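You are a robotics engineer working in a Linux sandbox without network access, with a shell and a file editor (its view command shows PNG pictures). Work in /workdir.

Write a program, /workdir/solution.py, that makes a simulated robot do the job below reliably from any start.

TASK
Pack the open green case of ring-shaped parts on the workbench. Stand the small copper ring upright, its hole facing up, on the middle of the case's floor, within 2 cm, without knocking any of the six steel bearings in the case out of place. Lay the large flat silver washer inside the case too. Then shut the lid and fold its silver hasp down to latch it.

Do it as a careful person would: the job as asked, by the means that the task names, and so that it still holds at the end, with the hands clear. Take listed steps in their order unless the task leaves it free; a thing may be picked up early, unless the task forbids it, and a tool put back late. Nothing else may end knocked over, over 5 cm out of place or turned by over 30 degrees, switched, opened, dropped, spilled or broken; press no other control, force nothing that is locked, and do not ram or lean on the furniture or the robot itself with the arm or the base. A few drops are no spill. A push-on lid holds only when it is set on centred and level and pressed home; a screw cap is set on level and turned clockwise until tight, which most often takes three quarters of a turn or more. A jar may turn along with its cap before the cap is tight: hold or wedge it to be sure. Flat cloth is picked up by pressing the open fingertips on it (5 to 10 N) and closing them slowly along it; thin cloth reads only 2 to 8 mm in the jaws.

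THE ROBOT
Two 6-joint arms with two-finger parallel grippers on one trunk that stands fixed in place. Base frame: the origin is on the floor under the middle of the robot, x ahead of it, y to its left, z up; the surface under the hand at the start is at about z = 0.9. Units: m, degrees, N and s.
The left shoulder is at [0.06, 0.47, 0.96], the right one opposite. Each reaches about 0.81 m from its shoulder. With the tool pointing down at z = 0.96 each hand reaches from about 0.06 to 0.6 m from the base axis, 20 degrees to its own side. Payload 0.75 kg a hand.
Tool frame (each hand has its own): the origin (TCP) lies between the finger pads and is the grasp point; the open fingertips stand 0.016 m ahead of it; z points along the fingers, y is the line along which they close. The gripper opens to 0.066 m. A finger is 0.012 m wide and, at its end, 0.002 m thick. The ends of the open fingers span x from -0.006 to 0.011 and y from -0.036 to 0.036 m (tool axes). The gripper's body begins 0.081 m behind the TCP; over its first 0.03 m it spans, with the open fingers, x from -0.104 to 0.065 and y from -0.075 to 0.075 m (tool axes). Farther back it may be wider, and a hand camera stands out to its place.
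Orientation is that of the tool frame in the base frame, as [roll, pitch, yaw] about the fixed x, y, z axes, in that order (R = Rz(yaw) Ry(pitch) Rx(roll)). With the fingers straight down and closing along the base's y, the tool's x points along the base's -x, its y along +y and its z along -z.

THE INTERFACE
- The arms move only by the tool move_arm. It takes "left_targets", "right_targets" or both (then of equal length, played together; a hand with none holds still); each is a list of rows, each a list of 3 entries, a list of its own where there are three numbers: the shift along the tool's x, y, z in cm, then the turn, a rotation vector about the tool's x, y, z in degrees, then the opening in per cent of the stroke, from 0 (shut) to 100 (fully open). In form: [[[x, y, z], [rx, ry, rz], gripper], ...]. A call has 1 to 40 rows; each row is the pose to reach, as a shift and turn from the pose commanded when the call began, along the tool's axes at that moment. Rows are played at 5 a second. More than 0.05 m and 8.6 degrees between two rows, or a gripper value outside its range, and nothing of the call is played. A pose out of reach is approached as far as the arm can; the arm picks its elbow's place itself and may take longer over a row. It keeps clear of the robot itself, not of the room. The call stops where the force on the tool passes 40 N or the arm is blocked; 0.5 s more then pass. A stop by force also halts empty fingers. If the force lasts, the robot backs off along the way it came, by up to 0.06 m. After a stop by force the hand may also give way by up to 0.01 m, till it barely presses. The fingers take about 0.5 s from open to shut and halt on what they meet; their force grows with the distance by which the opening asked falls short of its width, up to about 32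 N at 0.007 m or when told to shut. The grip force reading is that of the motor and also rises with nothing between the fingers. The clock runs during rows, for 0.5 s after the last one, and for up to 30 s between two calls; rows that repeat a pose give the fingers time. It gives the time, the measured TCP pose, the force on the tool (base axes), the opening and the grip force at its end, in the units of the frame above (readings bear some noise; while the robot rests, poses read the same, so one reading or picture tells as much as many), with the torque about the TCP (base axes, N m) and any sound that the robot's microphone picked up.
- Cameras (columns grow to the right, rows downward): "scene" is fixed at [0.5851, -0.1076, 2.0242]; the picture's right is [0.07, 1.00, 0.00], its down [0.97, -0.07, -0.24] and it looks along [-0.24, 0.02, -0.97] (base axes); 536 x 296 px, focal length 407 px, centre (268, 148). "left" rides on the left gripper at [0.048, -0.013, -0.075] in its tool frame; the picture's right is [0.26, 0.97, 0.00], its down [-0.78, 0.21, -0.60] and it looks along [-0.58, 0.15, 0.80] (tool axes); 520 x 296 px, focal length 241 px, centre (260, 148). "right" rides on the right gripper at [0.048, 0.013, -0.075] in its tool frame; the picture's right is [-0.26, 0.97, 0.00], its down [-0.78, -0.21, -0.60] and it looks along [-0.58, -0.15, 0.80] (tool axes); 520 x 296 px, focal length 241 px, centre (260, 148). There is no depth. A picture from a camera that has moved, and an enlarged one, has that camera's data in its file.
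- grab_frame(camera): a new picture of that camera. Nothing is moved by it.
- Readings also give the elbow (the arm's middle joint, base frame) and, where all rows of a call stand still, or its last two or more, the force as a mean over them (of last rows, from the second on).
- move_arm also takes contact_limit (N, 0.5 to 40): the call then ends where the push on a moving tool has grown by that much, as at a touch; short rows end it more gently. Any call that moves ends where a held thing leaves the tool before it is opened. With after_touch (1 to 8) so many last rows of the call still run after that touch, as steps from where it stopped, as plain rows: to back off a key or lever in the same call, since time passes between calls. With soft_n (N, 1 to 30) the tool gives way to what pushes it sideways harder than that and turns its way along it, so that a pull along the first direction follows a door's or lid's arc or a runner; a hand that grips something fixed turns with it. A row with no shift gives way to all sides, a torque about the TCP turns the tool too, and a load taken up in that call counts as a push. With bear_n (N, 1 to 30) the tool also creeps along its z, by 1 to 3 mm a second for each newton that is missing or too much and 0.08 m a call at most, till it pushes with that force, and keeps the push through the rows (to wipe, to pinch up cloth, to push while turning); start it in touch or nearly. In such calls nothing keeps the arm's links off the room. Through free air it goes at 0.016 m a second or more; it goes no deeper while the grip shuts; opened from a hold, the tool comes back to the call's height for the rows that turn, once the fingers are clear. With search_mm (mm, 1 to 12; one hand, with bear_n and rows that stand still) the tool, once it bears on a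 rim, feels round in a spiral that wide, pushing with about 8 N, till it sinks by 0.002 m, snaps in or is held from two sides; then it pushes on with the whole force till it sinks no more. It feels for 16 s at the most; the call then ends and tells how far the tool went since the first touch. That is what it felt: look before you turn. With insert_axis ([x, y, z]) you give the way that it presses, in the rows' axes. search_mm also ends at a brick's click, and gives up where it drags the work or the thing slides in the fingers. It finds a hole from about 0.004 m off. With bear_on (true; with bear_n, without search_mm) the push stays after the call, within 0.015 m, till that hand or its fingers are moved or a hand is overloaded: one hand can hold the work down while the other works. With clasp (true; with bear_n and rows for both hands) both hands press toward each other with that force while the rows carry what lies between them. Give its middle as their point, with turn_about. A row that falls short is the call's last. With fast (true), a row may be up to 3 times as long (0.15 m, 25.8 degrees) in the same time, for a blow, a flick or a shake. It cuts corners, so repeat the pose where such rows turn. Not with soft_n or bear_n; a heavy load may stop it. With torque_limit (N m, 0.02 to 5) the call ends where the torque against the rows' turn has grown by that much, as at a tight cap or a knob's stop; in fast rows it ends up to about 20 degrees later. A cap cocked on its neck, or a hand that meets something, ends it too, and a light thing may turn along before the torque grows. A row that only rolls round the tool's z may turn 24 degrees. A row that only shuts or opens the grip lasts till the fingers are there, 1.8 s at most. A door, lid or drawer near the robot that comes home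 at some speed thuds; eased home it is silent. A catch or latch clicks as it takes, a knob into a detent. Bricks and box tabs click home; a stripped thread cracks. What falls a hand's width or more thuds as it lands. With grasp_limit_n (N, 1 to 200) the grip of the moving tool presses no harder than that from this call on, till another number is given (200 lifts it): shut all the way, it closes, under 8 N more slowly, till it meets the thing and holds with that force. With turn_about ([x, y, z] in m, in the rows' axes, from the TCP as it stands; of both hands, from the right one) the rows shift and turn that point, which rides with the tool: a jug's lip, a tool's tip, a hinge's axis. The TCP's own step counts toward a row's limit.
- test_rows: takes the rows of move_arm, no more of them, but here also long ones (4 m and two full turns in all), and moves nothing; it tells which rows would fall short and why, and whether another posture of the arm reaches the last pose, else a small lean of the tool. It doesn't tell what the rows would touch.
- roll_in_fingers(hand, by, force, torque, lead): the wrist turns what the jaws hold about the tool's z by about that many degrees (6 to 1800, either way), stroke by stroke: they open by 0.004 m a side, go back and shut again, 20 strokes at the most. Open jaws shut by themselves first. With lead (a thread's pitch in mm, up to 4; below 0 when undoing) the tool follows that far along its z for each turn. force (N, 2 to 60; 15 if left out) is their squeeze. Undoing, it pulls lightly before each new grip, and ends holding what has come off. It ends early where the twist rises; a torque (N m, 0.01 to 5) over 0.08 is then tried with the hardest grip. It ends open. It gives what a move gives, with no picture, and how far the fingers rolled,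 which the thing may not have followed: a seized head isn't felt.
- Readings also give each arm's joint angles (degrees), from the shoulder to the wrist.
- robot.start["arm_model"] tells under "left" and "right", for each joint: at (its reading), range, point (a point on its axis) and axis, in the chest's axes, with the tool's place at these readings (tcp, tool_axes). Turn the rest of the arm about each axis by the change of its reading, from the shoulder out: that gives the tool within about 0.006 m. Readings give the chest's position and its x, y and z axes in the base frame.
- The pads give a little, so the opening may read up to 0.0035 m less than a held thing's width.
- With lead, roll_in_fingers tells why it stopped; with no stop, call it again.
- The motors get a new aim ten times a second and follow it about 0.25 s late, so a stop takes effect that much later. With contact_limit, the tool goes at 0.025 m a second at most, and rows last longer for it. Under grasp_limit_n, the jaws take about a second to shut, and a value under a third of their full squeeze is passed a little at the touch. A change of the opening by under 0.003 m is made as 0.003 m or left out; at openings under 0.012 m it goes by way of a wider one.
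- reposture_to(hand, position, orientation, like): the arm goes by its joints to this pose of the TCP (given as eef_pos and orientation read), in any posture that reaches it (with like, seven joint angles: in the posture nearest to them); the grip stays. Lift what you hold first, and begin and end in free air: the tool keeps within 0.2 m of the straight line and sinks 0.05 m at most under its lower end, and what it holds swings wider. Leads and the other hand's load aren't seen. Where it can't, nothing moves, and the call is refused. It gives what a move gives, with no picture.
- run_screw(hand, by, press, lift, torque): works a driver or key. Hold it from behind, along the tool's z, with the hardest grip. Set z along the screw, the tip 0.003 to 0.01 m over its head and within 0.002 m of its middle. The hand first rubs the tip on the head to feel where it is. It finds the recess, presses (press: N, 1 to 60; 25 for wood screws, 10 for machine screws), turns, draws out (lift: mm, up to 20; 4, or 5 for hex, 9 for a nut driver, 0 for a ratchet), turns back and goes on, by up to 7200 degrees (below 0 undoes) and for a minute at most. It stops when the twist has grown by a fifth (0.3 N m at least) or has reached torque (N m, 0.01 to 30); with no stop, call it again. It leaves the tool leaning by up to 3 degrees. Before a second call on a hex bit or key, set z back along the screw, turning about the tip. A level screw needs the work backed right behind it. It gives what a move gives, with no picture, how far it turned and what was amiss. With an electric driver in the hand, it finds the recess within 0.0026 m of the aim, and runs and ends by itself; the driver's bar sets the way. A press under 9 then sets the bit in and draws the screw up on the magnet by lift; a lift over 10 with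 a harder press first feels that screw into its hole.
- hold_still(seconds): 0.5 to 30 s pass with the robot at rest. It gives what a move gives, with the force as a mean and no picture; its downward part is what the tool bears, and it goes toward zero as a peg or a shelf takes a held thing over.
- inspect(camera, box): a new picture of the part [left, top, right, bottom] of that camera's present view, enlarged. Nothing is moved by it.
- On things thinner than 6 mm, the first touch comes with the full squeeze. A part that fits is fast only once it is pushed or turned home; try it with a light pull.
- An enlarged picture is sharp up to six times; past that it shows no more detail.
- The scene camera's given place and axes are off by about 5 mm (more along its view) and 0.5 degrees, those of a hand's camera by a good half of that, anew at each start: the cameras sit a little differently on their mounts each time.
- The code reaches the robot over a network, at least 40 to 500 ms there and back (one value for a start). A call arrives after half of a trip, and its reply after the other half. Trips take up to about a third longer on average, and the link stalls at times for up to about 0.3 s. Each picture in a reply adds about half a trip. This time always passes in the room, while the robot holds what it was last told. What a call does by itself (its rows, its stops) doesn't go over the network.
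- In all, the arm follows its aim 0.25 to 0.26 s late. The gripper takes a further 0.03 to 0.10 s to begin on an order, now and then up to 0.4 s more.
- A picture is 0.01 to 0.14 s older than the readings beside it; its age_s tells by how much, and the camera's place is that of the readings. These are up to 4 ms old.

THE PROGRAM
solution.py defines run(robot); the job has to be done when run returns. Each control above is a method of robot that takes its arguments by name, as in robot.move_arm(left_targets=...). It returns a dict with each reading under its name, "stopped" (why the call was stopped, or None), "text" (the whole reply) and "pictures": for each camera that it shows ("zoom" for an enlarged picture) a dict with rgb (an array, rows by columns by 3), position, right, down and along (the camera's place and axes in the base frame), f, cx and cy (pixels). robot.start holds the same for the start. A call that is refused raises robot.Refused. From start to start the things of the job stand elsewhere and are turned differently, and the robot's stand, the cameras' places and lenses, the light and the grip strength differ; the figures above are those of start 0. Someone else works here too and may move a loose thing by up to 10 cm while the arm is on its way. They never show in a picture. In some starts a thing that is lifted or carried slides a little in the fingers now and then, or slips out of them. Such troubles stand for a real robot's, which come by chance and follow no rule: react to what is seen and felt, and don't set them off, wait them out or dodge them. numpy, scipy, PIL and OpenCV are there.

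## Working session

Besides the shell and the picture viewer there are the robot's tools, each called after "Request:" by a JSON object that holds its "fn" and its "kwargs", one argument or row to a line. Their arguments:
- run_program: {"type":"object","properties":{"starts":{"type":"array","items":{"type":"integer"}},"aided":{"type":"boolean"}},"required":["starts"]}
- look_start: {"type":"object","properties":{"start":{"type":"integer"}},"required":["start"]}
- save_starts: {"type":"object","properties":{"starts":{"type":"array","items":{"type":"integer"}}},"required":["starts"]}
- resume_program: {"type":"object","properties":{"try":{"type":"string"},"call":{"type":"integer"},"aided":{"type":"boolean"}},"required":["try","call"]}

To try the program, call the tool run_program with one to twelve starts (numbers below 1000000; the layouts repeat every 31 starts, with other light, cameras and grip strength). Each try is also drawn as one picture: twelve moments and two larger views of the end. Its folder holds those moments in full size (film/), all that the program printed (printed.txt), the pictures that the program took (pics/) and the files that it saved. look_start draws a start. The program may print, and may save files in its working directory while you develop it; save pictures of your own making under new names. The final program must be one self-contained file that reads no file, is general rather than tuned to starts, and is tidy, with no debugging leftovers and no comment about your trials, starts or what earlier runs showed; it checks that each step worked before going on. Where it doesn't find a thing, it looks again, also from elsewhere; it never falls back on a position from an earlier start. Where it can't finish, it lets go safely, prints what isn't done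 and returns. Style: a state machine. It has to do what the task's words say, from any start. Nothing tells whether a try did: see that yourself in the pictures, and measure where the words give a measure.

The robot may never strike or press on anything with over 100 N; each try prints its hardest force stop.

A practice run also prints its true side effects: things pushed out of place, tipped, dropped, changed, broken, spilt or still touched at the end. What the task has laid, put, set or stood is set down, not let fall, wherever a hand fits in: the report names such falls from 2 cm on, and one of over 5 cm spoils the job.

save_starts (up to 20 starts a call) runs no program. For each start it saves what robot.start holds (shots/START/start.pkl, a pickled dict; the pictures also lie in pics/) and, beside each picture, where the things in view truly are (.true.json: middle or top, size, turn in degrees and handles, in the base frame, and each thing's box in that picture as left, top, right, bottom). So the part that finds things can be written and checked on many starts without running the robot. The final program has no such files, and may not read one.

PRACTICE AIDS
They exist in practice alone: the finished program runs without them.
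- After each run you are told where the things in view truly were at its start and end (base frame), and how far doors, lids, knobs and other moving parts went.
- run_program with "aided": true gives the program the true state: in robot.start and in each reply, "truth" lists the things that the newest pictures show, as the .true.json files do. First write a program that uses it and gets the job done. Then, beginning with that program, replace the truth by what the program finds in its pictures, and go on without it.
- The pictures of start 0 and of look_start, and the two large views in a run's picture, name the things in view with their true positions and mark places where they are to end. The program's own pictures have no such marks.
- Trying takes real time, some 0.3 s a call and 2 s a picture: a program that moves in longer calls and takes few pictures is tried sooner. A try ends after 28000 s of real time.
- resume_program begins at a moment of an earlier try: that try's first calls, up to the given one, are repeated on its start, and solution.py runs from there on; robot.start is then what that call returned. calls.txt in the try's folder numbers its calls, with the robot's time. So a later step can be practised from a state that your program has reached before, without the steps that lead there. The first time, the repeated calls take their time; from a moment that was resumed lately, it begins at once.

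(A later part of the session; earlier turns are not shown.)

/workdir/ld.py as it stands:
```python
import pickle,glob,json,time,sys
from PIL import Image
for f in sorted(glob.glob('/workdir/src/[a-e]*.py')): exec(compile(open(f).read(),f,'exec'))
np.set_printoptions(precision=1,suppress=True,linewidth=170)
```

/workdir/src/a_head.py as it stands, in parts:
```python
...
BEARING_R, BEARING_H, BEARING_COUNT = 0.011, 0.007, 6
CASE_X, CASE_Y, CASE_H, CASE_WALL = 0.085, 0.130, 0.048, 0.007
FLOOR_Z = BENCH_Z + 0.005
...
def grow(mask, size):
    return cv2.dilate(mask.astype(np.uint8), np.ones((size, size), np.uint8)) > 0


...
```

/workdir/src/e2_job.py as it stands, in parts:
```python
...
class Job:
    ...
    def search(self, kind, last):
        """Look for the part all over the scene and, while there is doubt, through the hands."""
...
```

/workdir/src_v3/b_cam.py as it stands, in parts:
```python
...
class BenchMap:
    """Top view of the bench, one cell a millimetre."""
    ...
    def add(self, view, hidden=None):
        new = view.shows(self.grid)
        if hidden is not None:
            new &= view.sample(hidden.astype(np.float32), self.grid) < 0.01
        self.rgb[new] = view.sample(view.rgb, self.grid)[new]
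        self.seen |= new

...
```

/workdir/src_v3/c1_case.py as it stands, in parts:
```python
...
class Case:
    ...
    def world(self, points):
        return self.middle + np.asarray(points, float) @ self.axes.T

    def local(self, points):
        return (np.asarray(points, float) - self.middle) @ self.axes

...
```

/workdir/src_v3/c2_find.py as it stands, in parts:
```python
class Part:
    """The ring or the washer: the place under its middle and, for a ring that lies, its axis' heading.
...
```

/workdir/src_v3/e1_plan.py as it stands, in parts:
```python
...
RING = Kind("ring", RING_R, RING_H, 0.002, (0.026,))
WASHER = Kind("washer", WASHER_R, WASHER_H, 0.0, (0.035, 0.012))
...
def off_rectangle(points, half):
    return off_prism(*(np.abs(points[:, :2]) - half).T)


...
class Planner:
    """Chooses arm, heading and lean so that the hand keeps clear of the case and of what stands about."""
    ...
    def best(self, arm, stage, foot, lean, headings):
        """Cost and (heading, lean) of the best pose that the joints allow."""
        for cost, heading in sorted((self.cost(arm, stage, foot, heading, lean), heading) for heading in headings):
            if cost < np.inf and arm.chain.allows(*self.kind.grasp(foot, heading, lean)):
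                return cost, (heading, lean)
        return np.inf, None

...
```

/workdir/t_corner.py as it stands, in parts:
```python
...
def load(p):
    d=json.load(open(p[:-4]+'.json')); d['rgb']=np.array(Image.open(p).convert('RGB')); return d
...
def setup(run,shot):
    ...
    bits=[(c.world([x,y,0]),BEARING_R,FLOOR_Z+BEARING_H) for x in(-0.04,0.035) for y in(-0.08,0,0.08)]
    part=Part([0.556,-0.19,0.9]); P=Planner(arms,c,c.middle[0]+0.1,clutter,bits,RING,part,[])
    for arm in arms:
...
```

View /workdir/my/clut.png

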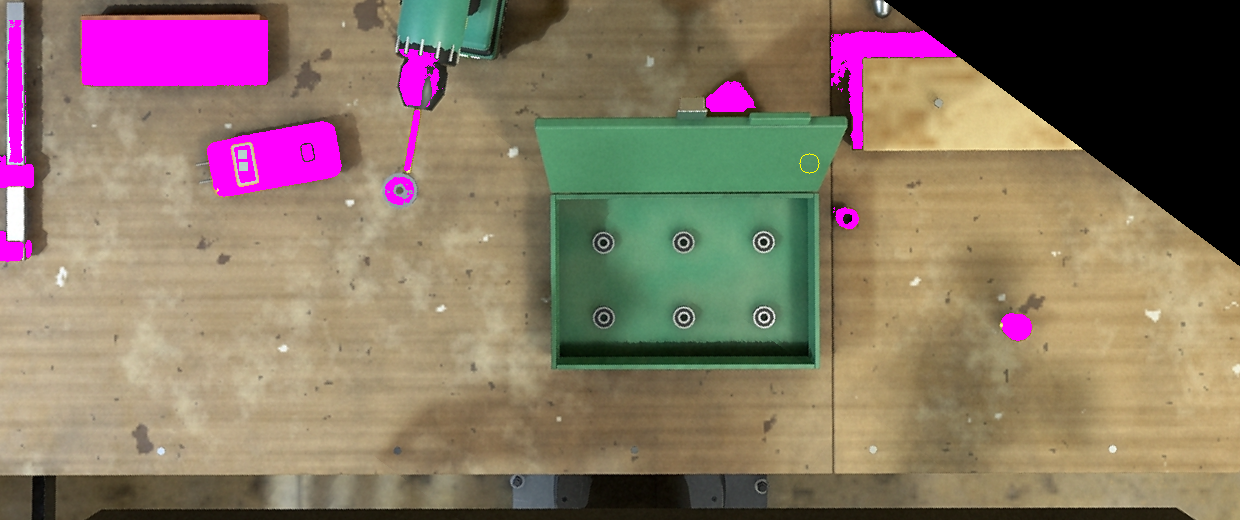

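```bash
cd /workdir && sed -i 's/part=Part(\[0.556,-0.19,0.9\])/part=Part([0.564,-0.203,0.9])/' t_corner.py && python t_corner.py; grep -h -o '"name": "shelf beam"[^}]*' shots/1/pics/000_scene.true.json | head -2; python - <<'E'
import json
d=json.load(open('/workdir/shots/1/pics/000_scene.true.json'))
d=d if isinstance(d,list) else [x for x in d.values() if isinstance(x,list)][0]
for t in d: print({k:v for k,v in t.items() if k not in('box',)})
E
```

```text
[444.6 -62.7   0. ] 0.6519344865661599 108.93188958235159
right -45 245 99.2 walls 4 lid 13 lidway 13 small 0 body -7 beyond 18.2 stretch 488 True
right -45 250 100.1 walls 7 lid 16 lidway 16 small 0 body -7 beyond 20.5 stretch 498 True
right -35 280 47.3 walls 14 lid 4 lidway 2 small 4 body 20 beyond 32.4 stretch 577 True
right -35 270 47.6 walls 11 lid 3 lidway 3 small 1 body 20 beyond 30.4 stretch 557 True
right -25 175 70.6 walls 3 lid -6 lidway -6 small 8 body 46 beyond 12.2 stretch 537 True
right -25 170 71.2 walls 3 lid -6 lidway -6 small 10 body 46 beyond 12.9 stretch 542 True
right 18 85 86.1 walls 6 lid -6 lidway -6 small 8 body 56 beyond 31.7 stretch 581 True
right 18 80 87.4 walls 3 lid -6 lidway -6 small 7 body 56 beyond 31.3 stretch 576 True
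right 25 85 83.8 walls 8 lid -6 lidway -6 small 6 body 51 beyond 31.0 stretch 568 True
right 25 80 84.0 walls 6 lid -6 lidway -6 small 5 body 51 beyond 30.1 stretch 561 True
right 35 80 74.7 walls 8 lid -2 lidway -2 small 1 body 36 beyond 27.7 stretch 541 True
right 35 90 86.7 walls 11 lid -4 lidway -4 small 1 body 36 beyond 30.4 stretch 559 True
right 45 65 66.0 walls 4 lid -1 lidway -1 small 0 body 20 beyond 18.3 stretch 491 True
right 45 60 67.7 walls 1 lid 0 lidway 0 small 0 body 20 beyond 18.4 stretch 483 True
right 55 60 42.8 walls 4 lid 16 lidway 16 small 0 body 3 beyond 13.3 stretch 457 True
right 55 65 43.1 walls 7 lid 18 lidway 18 small 0 body 3 beyond 14.5 stretch 468 True
right 62 55 102.9 walls 3 lid 18 lidway 18 small 0 body -9 beyond 9.0 stretch 431 True
right 62 60 103.7 walls 6 lid 20 lidway 20 small 0 body -9 beyond 10.7 stretch 442 True
right 70 55 174.4 walls 4 lid 22 lidway 22 small 0 body -23 beyond 6.9 stretch 416 True
right 70 60 175.6 walls 6 lid 24 lidway 24 small 0 body -23 beyond 8.5 stretch 427 True
"name": "shelf beam", "centre": [0.62, -0.37, 0.93], "size": [0.3, 0.089, 0.06], "yaw": 90.0, "tilt": 0, "foot_top_z": [0.9, 0.96], "box": [62, 250, 191, 296]
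{'name': 'bearing case', 'top': [0.45, -0.05, 0.905], 'size': [0.246, 0.156], 'yaw': -90.0}
{'name': 'ball bearing', 'centre': [0.41, -0.05, 0.908], 'size': [0.022, 0.022, 0.007], 'yaw': -87.0, 'tilt': 0, 'foot_top_z': [0.905, 0.912]}
{'name': 'ball bearing', 'centre': [0.485, -0.05, 0.908], 'size': [0.022, 0.022, 0.007], 'yaw': -95.0, 'tilt': 0, 'foot_top_z': [0.905, 0.912]}
{'name': 'fender washer', 'centre': [0.538, 0.236, 0.901], 'size': [0.036, 0.036, 0.002], 'yaw': -120.0, 'tilt': 0, 'foot_top_z': [0.9, 0.902]}
{'name': 'bearing case lid', 'centre': [0.57, -0.051, 1.027], 'handles': [[0.603, -0.123, 1.115]], 'moves': 'turns', 'axis': [0.0, 1.0, 0.0], 'pivot': [0.535, -0.05, 0.948], 'now': 110.0, 'shut_open': [0.0, 110.0]}
{'name': 'bearing case hasp', 'centre': [0.606, -0.05, 1.125], 'handles': [[0.614, -0.05, 1.134]], 'moves': 'turns', 'axis': [0.0, 1.0, 0.0], 'pivot': [0.602, -0.05, 1.108], 'now': 80.0, 'shut_open': [0.0, 80.0]}
{'name': 'brass knob', 'centre': [0.4, -0.38, 0.913], 'size': [0.028, 0.028, 0.026], 'yaw': 0.0, 'tilt': 0, 'foot_top_z': [0.9, 0.926]}
{'name': 'started nail', 'centre': [0.62, -0.45, 0.975], 'moves': 'slides', 'axis': [0.0, 0.0, -1.0], 'now': 0.0, 'shut_open': [0.0, 0.025]}
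{'name': 'bar clamp', 'centre': [0.6, 0.659, 0.912], 'size': [0.26, 0.096, 0.024], 'yaw': 0.0, 'tilt': 0, 'foot_top_z': [0.9, 0.924]}
{'name': 'moisture meter', 'centre': [0.569, 0.368, 0.913], 'size': [0.14, 0.055, 0.026], 'yaw': 100.0, 'tilt': 0, 'foot_top_z': [0.9, 0.926]}
{'name': 'moisture meter switch', 'centre': [0.577, 0.321, 0.93], 'handles': [[0.577, 0.321, 0.933]], 'moves': 'slides', 'axis': [-0.17, 0.98, 0.0], 'now': -0.0, 'shut_open': [0.0, 0.012]}
{'name': 'bar clamp jaw', 'centre': [0.555, 0.656, 0.912], 'handles': [[0.555, 0.65, 0.924]], 'moves': 'slides', 'axis': [1.0, 0.0, 0.0], 'now': -0.0, 'shut_open': [0.0, 0.16]}
{'name': 'shelf beam', 'centre': [0.62, -0.37, 0.93], 'size': [0.3, 0.089, 0.06], 'yaw': 90.0, 'tilt': 0, 'foot_top_z': [0.9, 0.96]}
{'name': 'bar clamp pad', 'centre': [0.547, 0.69, 0.912], 'moves': 'slides', 'axis': [-1.0, 0.0, 0.0], 'now': 0.0, 'shut_open': [0.0, 0.024]}
{'name': 'ball bearing', 'centre': [0.41, -0.13, 0.908], 'size': [0.022, 0.022, 0.007], 'yaw': -95.0, 'tilt': 0, 'foot_top_z': [0.905, 0.912]}
{'name': 'cordless driver chuck', 'centre': [0.63, 0.176, 1.094], 'moves': 'turns', 'axis': [-0.98, 0.17, 0.0], 'pivot': [0.622, 0.177, 1.094], 'now': -0.0, 'shut_open': [0.0, 360.0]}
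```

```bash
cd /workdir && python - <<'E'
import glob,re,numpy as np
# moves of ring / washer seen in aided traces before the first grasp
n=0;mv=[]
for f in sorted(glob.glob('runs/*/trace.txt')):
    T=open(f).read().split('\n')
    if not any('= truth' in l for l in T): continue
    n+=1
    for key in('copper ferrule','fender washer'):
        last=None
        for l in T:
            if '= truth' in l and key in l:
                p=np.array(eval(re.search(r'\[[^\]]*\]',l).group(0)))
                if last is not None and p[2]<910 and last[2]<910 and abs(p[2]-last[2])<2 and np.linalg.norm(p-last)>15: mv.append((f[5:-10],key[:6],last[:2].tolist(),(p-last)[:2].tolist(),int(np.linalg.norm(p-last))))
                if p[2]>912: break
                last=p
seen=set()
for m in mv:
    k=(m[0].split('start')[1],m[1])
    if k not in seen: seen.add(k); print(m)
print(n,len({f.split('start')[1] for f in glob.glob('runs/*/trace.txt') if '= truth' in open(f).read()}))
E
cat > t_map.py <<'E'
import sys
sys.argv.append('x')
exec(open('/workdir/t_corner.py').read())
which=sys.argv[1]
run,shot={'a':('runs/053_start218711',1),'b':('runs/053_start269054',0),'c':('runs/053_start272308',0)}[which]
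arms,c,b,clutter=setup(run,shot)
bits=[(c.world([x,y,0]),BEARING_R,FLOOR_Z+BEARING_H) for x in(-0.04,0.035) for y in(-0.08,0,0.08)]
n,lab,st,ce=cv2.connectedComponentsWithStats(grow(clutter,5).astype(np.uint8))
for i in range(1,n):
    q=ce[i][::-1]/1000+BenchMap.CORNER
    if st[i,2:4].max()<48 and np.linalg.norm(q-[0.4,c.middle[1]-0.33])>0.03 and q[0]<0.58: clutter[lab==i]=False
out={}
for kind,ys in((RING,np.arange(-0.43,-0.05,0.02)),(WASHER,np.arange(0.07,0.43,0.02))):
    print(which,kind.name,c.middle*1000); print('     '+''.join('%5d'%(y*1000) for y in ys[::-1]))
    for x in np.arange(0.19,-0.2,-0.02):
        row=''
        for y in ys[::-1]:
            f=c.world([x,y,0.9])
            if off_rectangle(c.local(f)[None],(CASE_X,CASE_Y))[0]<kind.radius+0.003: row+='    #'; continue
            P=Planner(arms,c,c.middle[0]+0.1,clutter,bits,kind,Part(f),[])
            k=min(P.best(a,'take',f,l,P.HEADINGS)[0] for a in arms for l in P.LEANS)
            out[kind.name,round(x,3),round(y,3)]=k; row+='%5s'%('inf' if k==np.inf else '%d'%min(k,999))
        print('%5d'%(x*1000)+row,flush=True)
pickle.dump(out,open('my/map_%s.pkl'%which,'wb'))
E
(OMP_NUM_THREADS=1 timeout 550 python t_map.py b > my/map_b.txt 2>&1 &) ; OMP_NUM_THREADS=1 timeout 550 python t_map.py a > my/map_a.txt 2>&1; cat my/map_a.txt my/map_b.txt
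```

```text
('015_start0', 'copper', [487, -223], [2, -79], 79)
('015_start2', 'copper', [412, -133], [-29, -4], 29)
('015_start6', 'copper', [347, -271], [47, 41], 62)
('016_start9', 'copper', [343, -239], [-47, -33], 57)
('018_start11', 'fender', [422, 319], [15, -10], 18)
('022_start45', 'copper', [314, -258], [-24, -61], 65)
('022_start76', 'fender', [349, 347], [-38, 1], 38)
('023_start107', 'copper', [314, -258], [3, -65], 65)
('024_start20', 'copper', [345, -286], [49, -68], 83)
('024_start21', 'copper', [463, -200], [1, 58], 58)
('024_start25', 'fender', [313, 307], [57, 13], 58)
('024_start27', 'fender', [444, 294], [12, -58], 59)
('031_start156', 'copper', [508, -214], [4, -59], 59)
('031_start159', 'copper', [460, -138], [38, -48], 61)
('031_start161', 'copper', [347, -271], [57, -10], 57)
('031_start185', 'fender', [427, 386], [-80, 11], 80)
('032_start169', 'copper', [314, -258], [-20, -98], 100)
('032_start170', 'fender', [463, 364], [21, -59], 62)
('032_start172', 'copper', [511, -350], [-24, -60], 64)
('032_start173', 'copper', [508, -147], [48, 63], 79)
('032_start176', 'copper', [463, -200], [43, 29], 51)
('032_start185', 'copper', [293, -181], [4, -78], 78)
('041_start1517', 'fender', [427, 359], [56, -8], 56)
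('041_start90', 'copper', [418, -232], [81, -54], 97)
('041_start91093', 'copper', [381, -213], [33, 48], 58)
('042_start123456', 'fender', [349, 347], [4, -67], 67)
('042_start161803', 'fender', [349, 347], [34, -45], 56)
('042_start310003', 'fender', [373, 439], [-54, -24], 59)
('042_start310012', 'fender', [560, 307], [20, 9], 21)
('043_start123456', 'copper', [314, -258], [41, 43], 59)
('043_start310005', 'copper', [545, -212], [-50, 42], 65)
('044_start467551', 'copper', [343, -239], [47, 18], 50)
('044_start489774', 'copper', [545, -212], [-12, 21], 24)
('045_start163', 'fender', [351, 290], [64, -5], 64)
('045_start512996', 'copper', [387, -206], [-58, 9], 58)
('046_start3777', 'copper', [334, -174], [-11, -25], 27)
('046_start546321', 'copper', [387, -206], [43, -47], 63)
('049_start748999', 'copper', [387, -206], [1, 58], 58)
('049_start905569', 'fender', [380, 401], [29, -54], 61)
('050_start161803', 'copper', [314, -258], [34, -70], 77)
('050_start73205', 'fender', [349, 347], [48, 42], 63)
('051_start310012', 'copper', [343, -137], [29, -38], 47)
174 103
a ring [451.4 -41.6   0. ]
       -69  -89 -109 -129 -149 -169 -189 -209 -229 -249 -269 -289 -309 -329 -349 -369 -389 -410 -430
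  190  inf  126  109  118  111   71   65   46   36   38   38   38   38   38   38   38   38   40   40
  170  127  123   99  100   65   64   57   38   29   28   31   31   31   31   31   31   31   31   33
  150  117   95   90   85   96   43   45   31   22   21   24   24   24   24   24   24   24   24   26
  130   81   72   77   74   73   40   24   23   15   15   15   17   17   17   17   17   18   18   19
  110  100  100   98   74   66   36   16   12   10   10   10   12   12   12   12   12   12   12   13
   90    #    #    #    #   23   12    9    5    5    5    5    7    7    7    7    7    7    7    8
   70    #    #    #    #   10    7    4    1    1    1    1    2    2    2    2    2    2    2    3
   50    #    #    #    #    3    1    1    1    1    1    1    1    1    1    1    1    1    1    1
   30    #    #    #    #    1    0    0    0    0    0    0    0    0    0    0    0    0    0    0
   10    #    #    #    #    0    0    0    0    0    0    0    0    0    0    0    0    0    0    0
   -9    #    #    #    #    0    0    0    0    0    0    0    0    0    0    0    0    0    0    0
  -29    #    #    #    #    0    0    0    0    0    0    0    0    0    1    0    0    0    0    0
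  -49    #    #    #    #    0    0    0    0    0    0    0    0    0    0    1    0    0    0    0
  -69    #    #    #    #    0    0    0    0    0    0    0    0    0    0    0    0    0    0    0
  -89    #    #    #    #    0    0    0    0    0    0    0    0    0    0    0    0    0    0    0
 -109    0    0    0    0    0    0    0    0    0    0    0    0    0    0    0    0    0    0    0
 -129    0    0    0    0    0    0    0    0    0    0    0    0    0    0    0    0    0    0    0
 -149    0    0    0    0    0    0    0    0    0    0    0    0    0    0    0    0    0    0    0
 -169    0    0    0    0    0    0    0    0    0    0    0    0    0    0    0    0    0    0    0
 -189    0    0    0    0    0    0    0    0    0    0    0    0    0    0    0    0    0    0    0
a washer [451.4 -41.6   0. ]
       410  390  370  350  330  310  290  270  250  230  210  190  170  150  130  110   90   70
  190   40   41   42   46   46   54   56   68   71   71   73   57  inf  inf  inf  inf  inf  inf
  170   51   51   51   40   39   46   47   31   49   47   47   47   49   97  inf  inf  inf  inf
  150   44   44   44   44   39   39   23   24   41   24   26   39   39   76  122  inf  inf  inf
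  130   38   38   38   35   35   34   17   25   24   17   19   30   44   64  111  116  inf  inf
  110   32   32   32   19   29   25   11   11   14   11   13   22   25   49   92  103  107  109
   90   27   27   10    9    8    6    6    6    6    6    6    9   14    #    #    #    #    #
   70    3    3    2    1    1    1    1    1    1    1    1    4    7    #    #    #    #    #
   50    1    1    1    1    1    1    1    1    1    1    1    1    1    #    #    #    #    #
   30    0    0    0    0    0    0    0    0    0    0    0    0    0    #    #    #    #    #
   10    0    0    0    0    0    0    0    0    0    0    0    0    0    #    #    #    #    #
   -9    0    0    0    0    0    0    0    0    0    0    0    0    0    #    #    #    #    #
  -29    0    0    0    0    0    0    0    0    0    0    0    0    0    #    #    #    #    #
  -49    0    0    0    0    0    0    0    0    0    0    0    0    0    #    #    #    #    #
  -69    0    0    0    0    0    0    0    0    0    0    0    0    0    #    #    #    #    #
  -89    0    0    0    0    0    0    0    0    0    0    0    0    0    #    #    #    #    #
 -109    0    0    0    0    0    0    0    0    0    0    0    0    0    0    0    0    0    0
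 -129    0    0    0    0    0    0    0    0    0    0    0    0    0    0    0    0    0    0
 -149    0    0    0    0    0    0    0    0    0    0    0    0    0    0    0    0    0    0
 -169    0    0    0    0    0    0    0    0    0    0    0    0    0    0    0    0    0    0
 -189    0    0    0    0    0    0    0    0    0    0    0    0    0    0    0    0    0    0
b ring [457.1  56.9   0. ]
       -69  -89 -109 -129 -149 -169 -189 -209 -229 -249 -269 -289 -309 -329 -349 -369 -389 -410 -430
  190  inf  inf  inf  inf  inf  inf  inf   54   53   52   51   51   36   36   39   39   39   39   39
  170  inf  inf  inf  inf  inf  103   60   44   44   39   29   29   29   29   29   31   31   31   32
  150  inf  inf  inf  inf   93   40   37   36   23   22   22   22   22   22   22   25   25   25   25
  130  inf  inf  inf  115   89   33   29   19   16   16   16   16   16   16   16   18   18   18   18
  110  inf  112  107  103   61   23   15   13   10   10   10   10   10   10   11   11   12   12   12
   90    #    #    #    #   24   15    8    5    5    5    5    5    5    5    5    5    7    7    7
   70    #    #    #    #   11    7    2    1    1    1    1    1    1    1    1    1    2    2    2
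   50    #    #    #    #    4    1    1    1    1    1    1    1    1    1    1    1    1    1    1
   30    #    #    #    #    1    0    0    0    0    0    0    0    0    0    0    0    0    0    0
   10    #    #    #    #    0    0    0    0    0    0    0    0    0    0    0    0    0    0    0
   -9    #    #    #    #    0    0    0    0    0    0    0    0    0    0    0    0    0    0    0
  -29    #    #    #    #    0    0    0    0    0    0    0    0    0    1    0    0    0    0    0
  -49    #    #    #    #    0    0    0    0    0    0    0    0    0    0    0    0    0    0    0
  -69    #    #    #    #    0    0    0    0    0    0    0    0    0    0    0    0    0    0    0
  -89    #    #    #    #    0    0    0    0    0    0    0    0    0    0    0    0    0    0    0
 -109    0    0    0    0    0    0    0    0    0    0    0    0    0    0    0    0    0    0    0
 -129    0    0    0    0    0    0    0    0    0    0    0    0    0    0    0    0    0    0    0
 -149    0    0    0    0    0    0    0    0    0    0    0    0    0    0    0    0    0    0    0
 -169    0    0    0    0    0    0    0    0    0    0    0    0    0    0    0    0    0    0    0
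 -189    0    0    0    0    0    0    0    0    0    0    0    0    0    0    0    0    0    0    0
b washer [457.1  56.9   0. ]
       410  390  370  350  330  310  290  270  250  230  210  190  170  150  130  110   90   70
  190   41   39   42   46   41   40   57   42   39   36   39   46   53   68  104  104  107  inf
  170   36   51   50   36   36   34   33   32   31   29   31   39   46   63   83   97  109  109
  150   46   44   44   44   38   32   25   24   24   22   24   31   38   76   74   96  111   92
  130   39   37   37   37   37   25   18   18   16   16   18   24   33   65   72   84   75   98
  110   22   32   32   22   19   15   12   12   11   11   13   18   24   42   71   95   97   98
   90   28   27   21    9    8    7    7    7    5    5    6   11   14    #    #    #    #    #
   70    6    3    2    2    2    2    2    2    1    1    1    6    7    #    #    #    #    #
   50    1    1    1    1    1    1    1    1    1    1    1    1    1    #    #    #    #    #
   30    0    0    0    0    0    0    0    0    0    0    0    0    0    #    #    #    #    #
   10    0    0    0    0    0    0    0    0    0    0    0    0    0    #    #    #    #    #
   -9    0    0    0    0    0    0    0    0    0    0    0    0    0    #    #    #    #    #
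  -29    0    0    0    0    0    0    0    0    0    0    0    0    0    #    #    #    #    #
  -49    0    0    0    0    0    0    0    0    0    0    0    0    0    #    #    #    #    #
  -69    0    0    0    0    0    0    0    0    0    0    0    0    0    #    #    #    #    #
  -89    0    0    0    0    0    0    0    0    0    0    0    0    0    #    #    #    #    #
 -109    0    0    0    0    0    0    0    0    0    0    0    0    0    0    0    0    0    0
 -129    0    0    0    0    0    0    0    0    0    0    0    0    0    0    0    0    0    0
 -149    0    0    0    0    0    0    0    0    0    0    0    0    0    0    0    0    0    0
 -169    0    0    0    0    0    0    0    0    0    0    0    0    0    0    0    0    0    0
 -189    0    0    0    0    0    0    0    0    0    0    0    0    0    0    0    0    0    0
```

```bash
cd /workdir && cat > t_mc.py <<'E'
import glob,re,pickle,numpy as np,json,sys
L={}
for f in sorted(glob.glob('runs/*/trace.txt')):
    lay=int(f.split('start')[1].split('/')[0])%31; T=open(f).read()
    d=L.setdefault(lay,{})
    m=re.search(r'find_case Case\(\[\s*([-\d.]+)\s+([-\d.]+)',T)
    if m and 'y0' not in d: d['y0']=min((-50,50,150),key=lambda y:abs(y-float(m.group(2))))
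    for key in('copper ferrule','fender washer'):
        m=re.search(r'= truth (\d+) '+key+r' \((\[[^\]]*\])',T)
        if m and int(m.group(1))<22 and key not in d: d[key]=eval(m.group(2))[:2]
pickle.dump(L,open('my/layouts.pkl','wb'))
M=pickle.load(open('my/map_b.pkl','rb'))
rng=np.random.default_rng(0); tot={}
for lay,d in sorted(L.items()):
    s='%2d %s'%(lay,d.get('y0'))
    for key,name,r in(('copper ferrule','ring',10),('fender washer','washer',18)):
        if key not in d or 'y0' not in d: continue
        K=np.array([k[1:] for k in M if k[0]==name])*1000; V=np.array([v for k,v in M.items() if k[0]==name])
        p0=np.array(d[key])-[450,d['y0']]; a=rng.uniform(0,2*np.pi,3000); m=rng.choice([58,60,62,64,58,60,80,80,97],3000)
        p=p0+m[:,None]*np.c_[np.cos(a),np.sin(a)]
        def off(c,h): q=np.abs(p-c)-h; return np.hypot(*np.maximum(q,0).T)
        ok=(off((0,0),(85,130))>r+5)&(off((170,-320),(45,150))>r+5)&(off((119,418),(35,72))>r+5)&(off((270,210),(60,45))>r+5)&(p[:,0]>-195+r)
        p=p[ok]; v=V[np.argmin(np.linalg.norm(p[:,None]-K,axis=2),1)]; bad=np.mean(v>27); tot.setdefault(name,[]).append(bad)
        s+='  %s %s %.2f'%(name,p0,bad)
    print(s)
print({k:np.mean(v) for k,v in tot.items()})
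E
python t_mc.py
```

```text
 0 50  ring [  37 -273] 0.00  washer [ 90 194] 0.31
 1 -50  ring [  58 -164] 0.21  washer [ 88 286] 0.11
 2 50  ring [ -37 -184] 0.00  washer [ 65 169] 0.26
 3 50  ring [  15 -130] 0.03  washer [-77 389] 0.00
 4 150  ring [  10 -288] 0.00  washer [-111  181] 0.00
 5 50  ring [  95 -262] 0.00  washer [-140  215] 0.00
 6 -50  ring [-103 -221] 0.00  washer [ 37 248] 0.00
 7 50  ring [  40 -345] 0.00  washer [  0 190] 0.00
 8 50  ring [ -63 -256] 0.00  washer [-99 240] 0.00
 9 50  ring [-107 -289] 0.00  washer [-130  307] 0.00
10 50  ring [ -49 -279] 0.00  washer [-117  219] 0.00
11 -50  ring [  75 -205] 0.11  washer [-28 369] 0.00
12 50  ring [-107 -187] 0.00  washer [112 259] 0.31
13 50  ring [-101 -325] 0.00  washer [ 35 272] 0.00
14 50  ring [-136 -308] 0.00  washer [-101  297] 0.00
15 50  ring [ -69 -263] 0.00  washer [ 13 314] 0.00
16 50  ring [   0 -275] 0.00  washer [ 69 222] 0.05
17 -50  ring [  61 -300] 0.00  washer [ 46 303] 0.01
18 50  ring [  58 -197] 0.07  washer [ 89 343] 0.09
19 150  ring [ -90 -367] 0.00  washer [ 57 239] 0.01
20 50  ring [-105 -336] 0.00  washer [-30 169] 0.00
21 50  ring [  13 -250] 0.00  washer [-67 247] 0.00
22 50  ring [-129 -167] 0.00  washer [  9 293] 0.00
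23 150  ring [  -9 -394] 0.00  washer [-136  228] 0.00
24 -50  ring [  45 -234] 0.00  washer [-111  290] 0.00
25 50  ring [ -69 -232] 0.00  washer [-137  257] 0.00
26 50  ring [-116 -224] 0.00  washer [-30 262] 0.00
27 50  ring [ -14 -185] 0.00  washer [ -6 244] 0.00
28 50  ring [ -32 -282] 0.00  washer [-70 351] 0.00
29 50  ring [ -60 -163] 0.00  washer [-23 309] 0.00
30 50  ring [-157 -231] 0.00  washer [-23 336] 0.00
{'ring': np.float64(0.013566788016812003), 'washer': np.float64(0.036944834585944025)}
```

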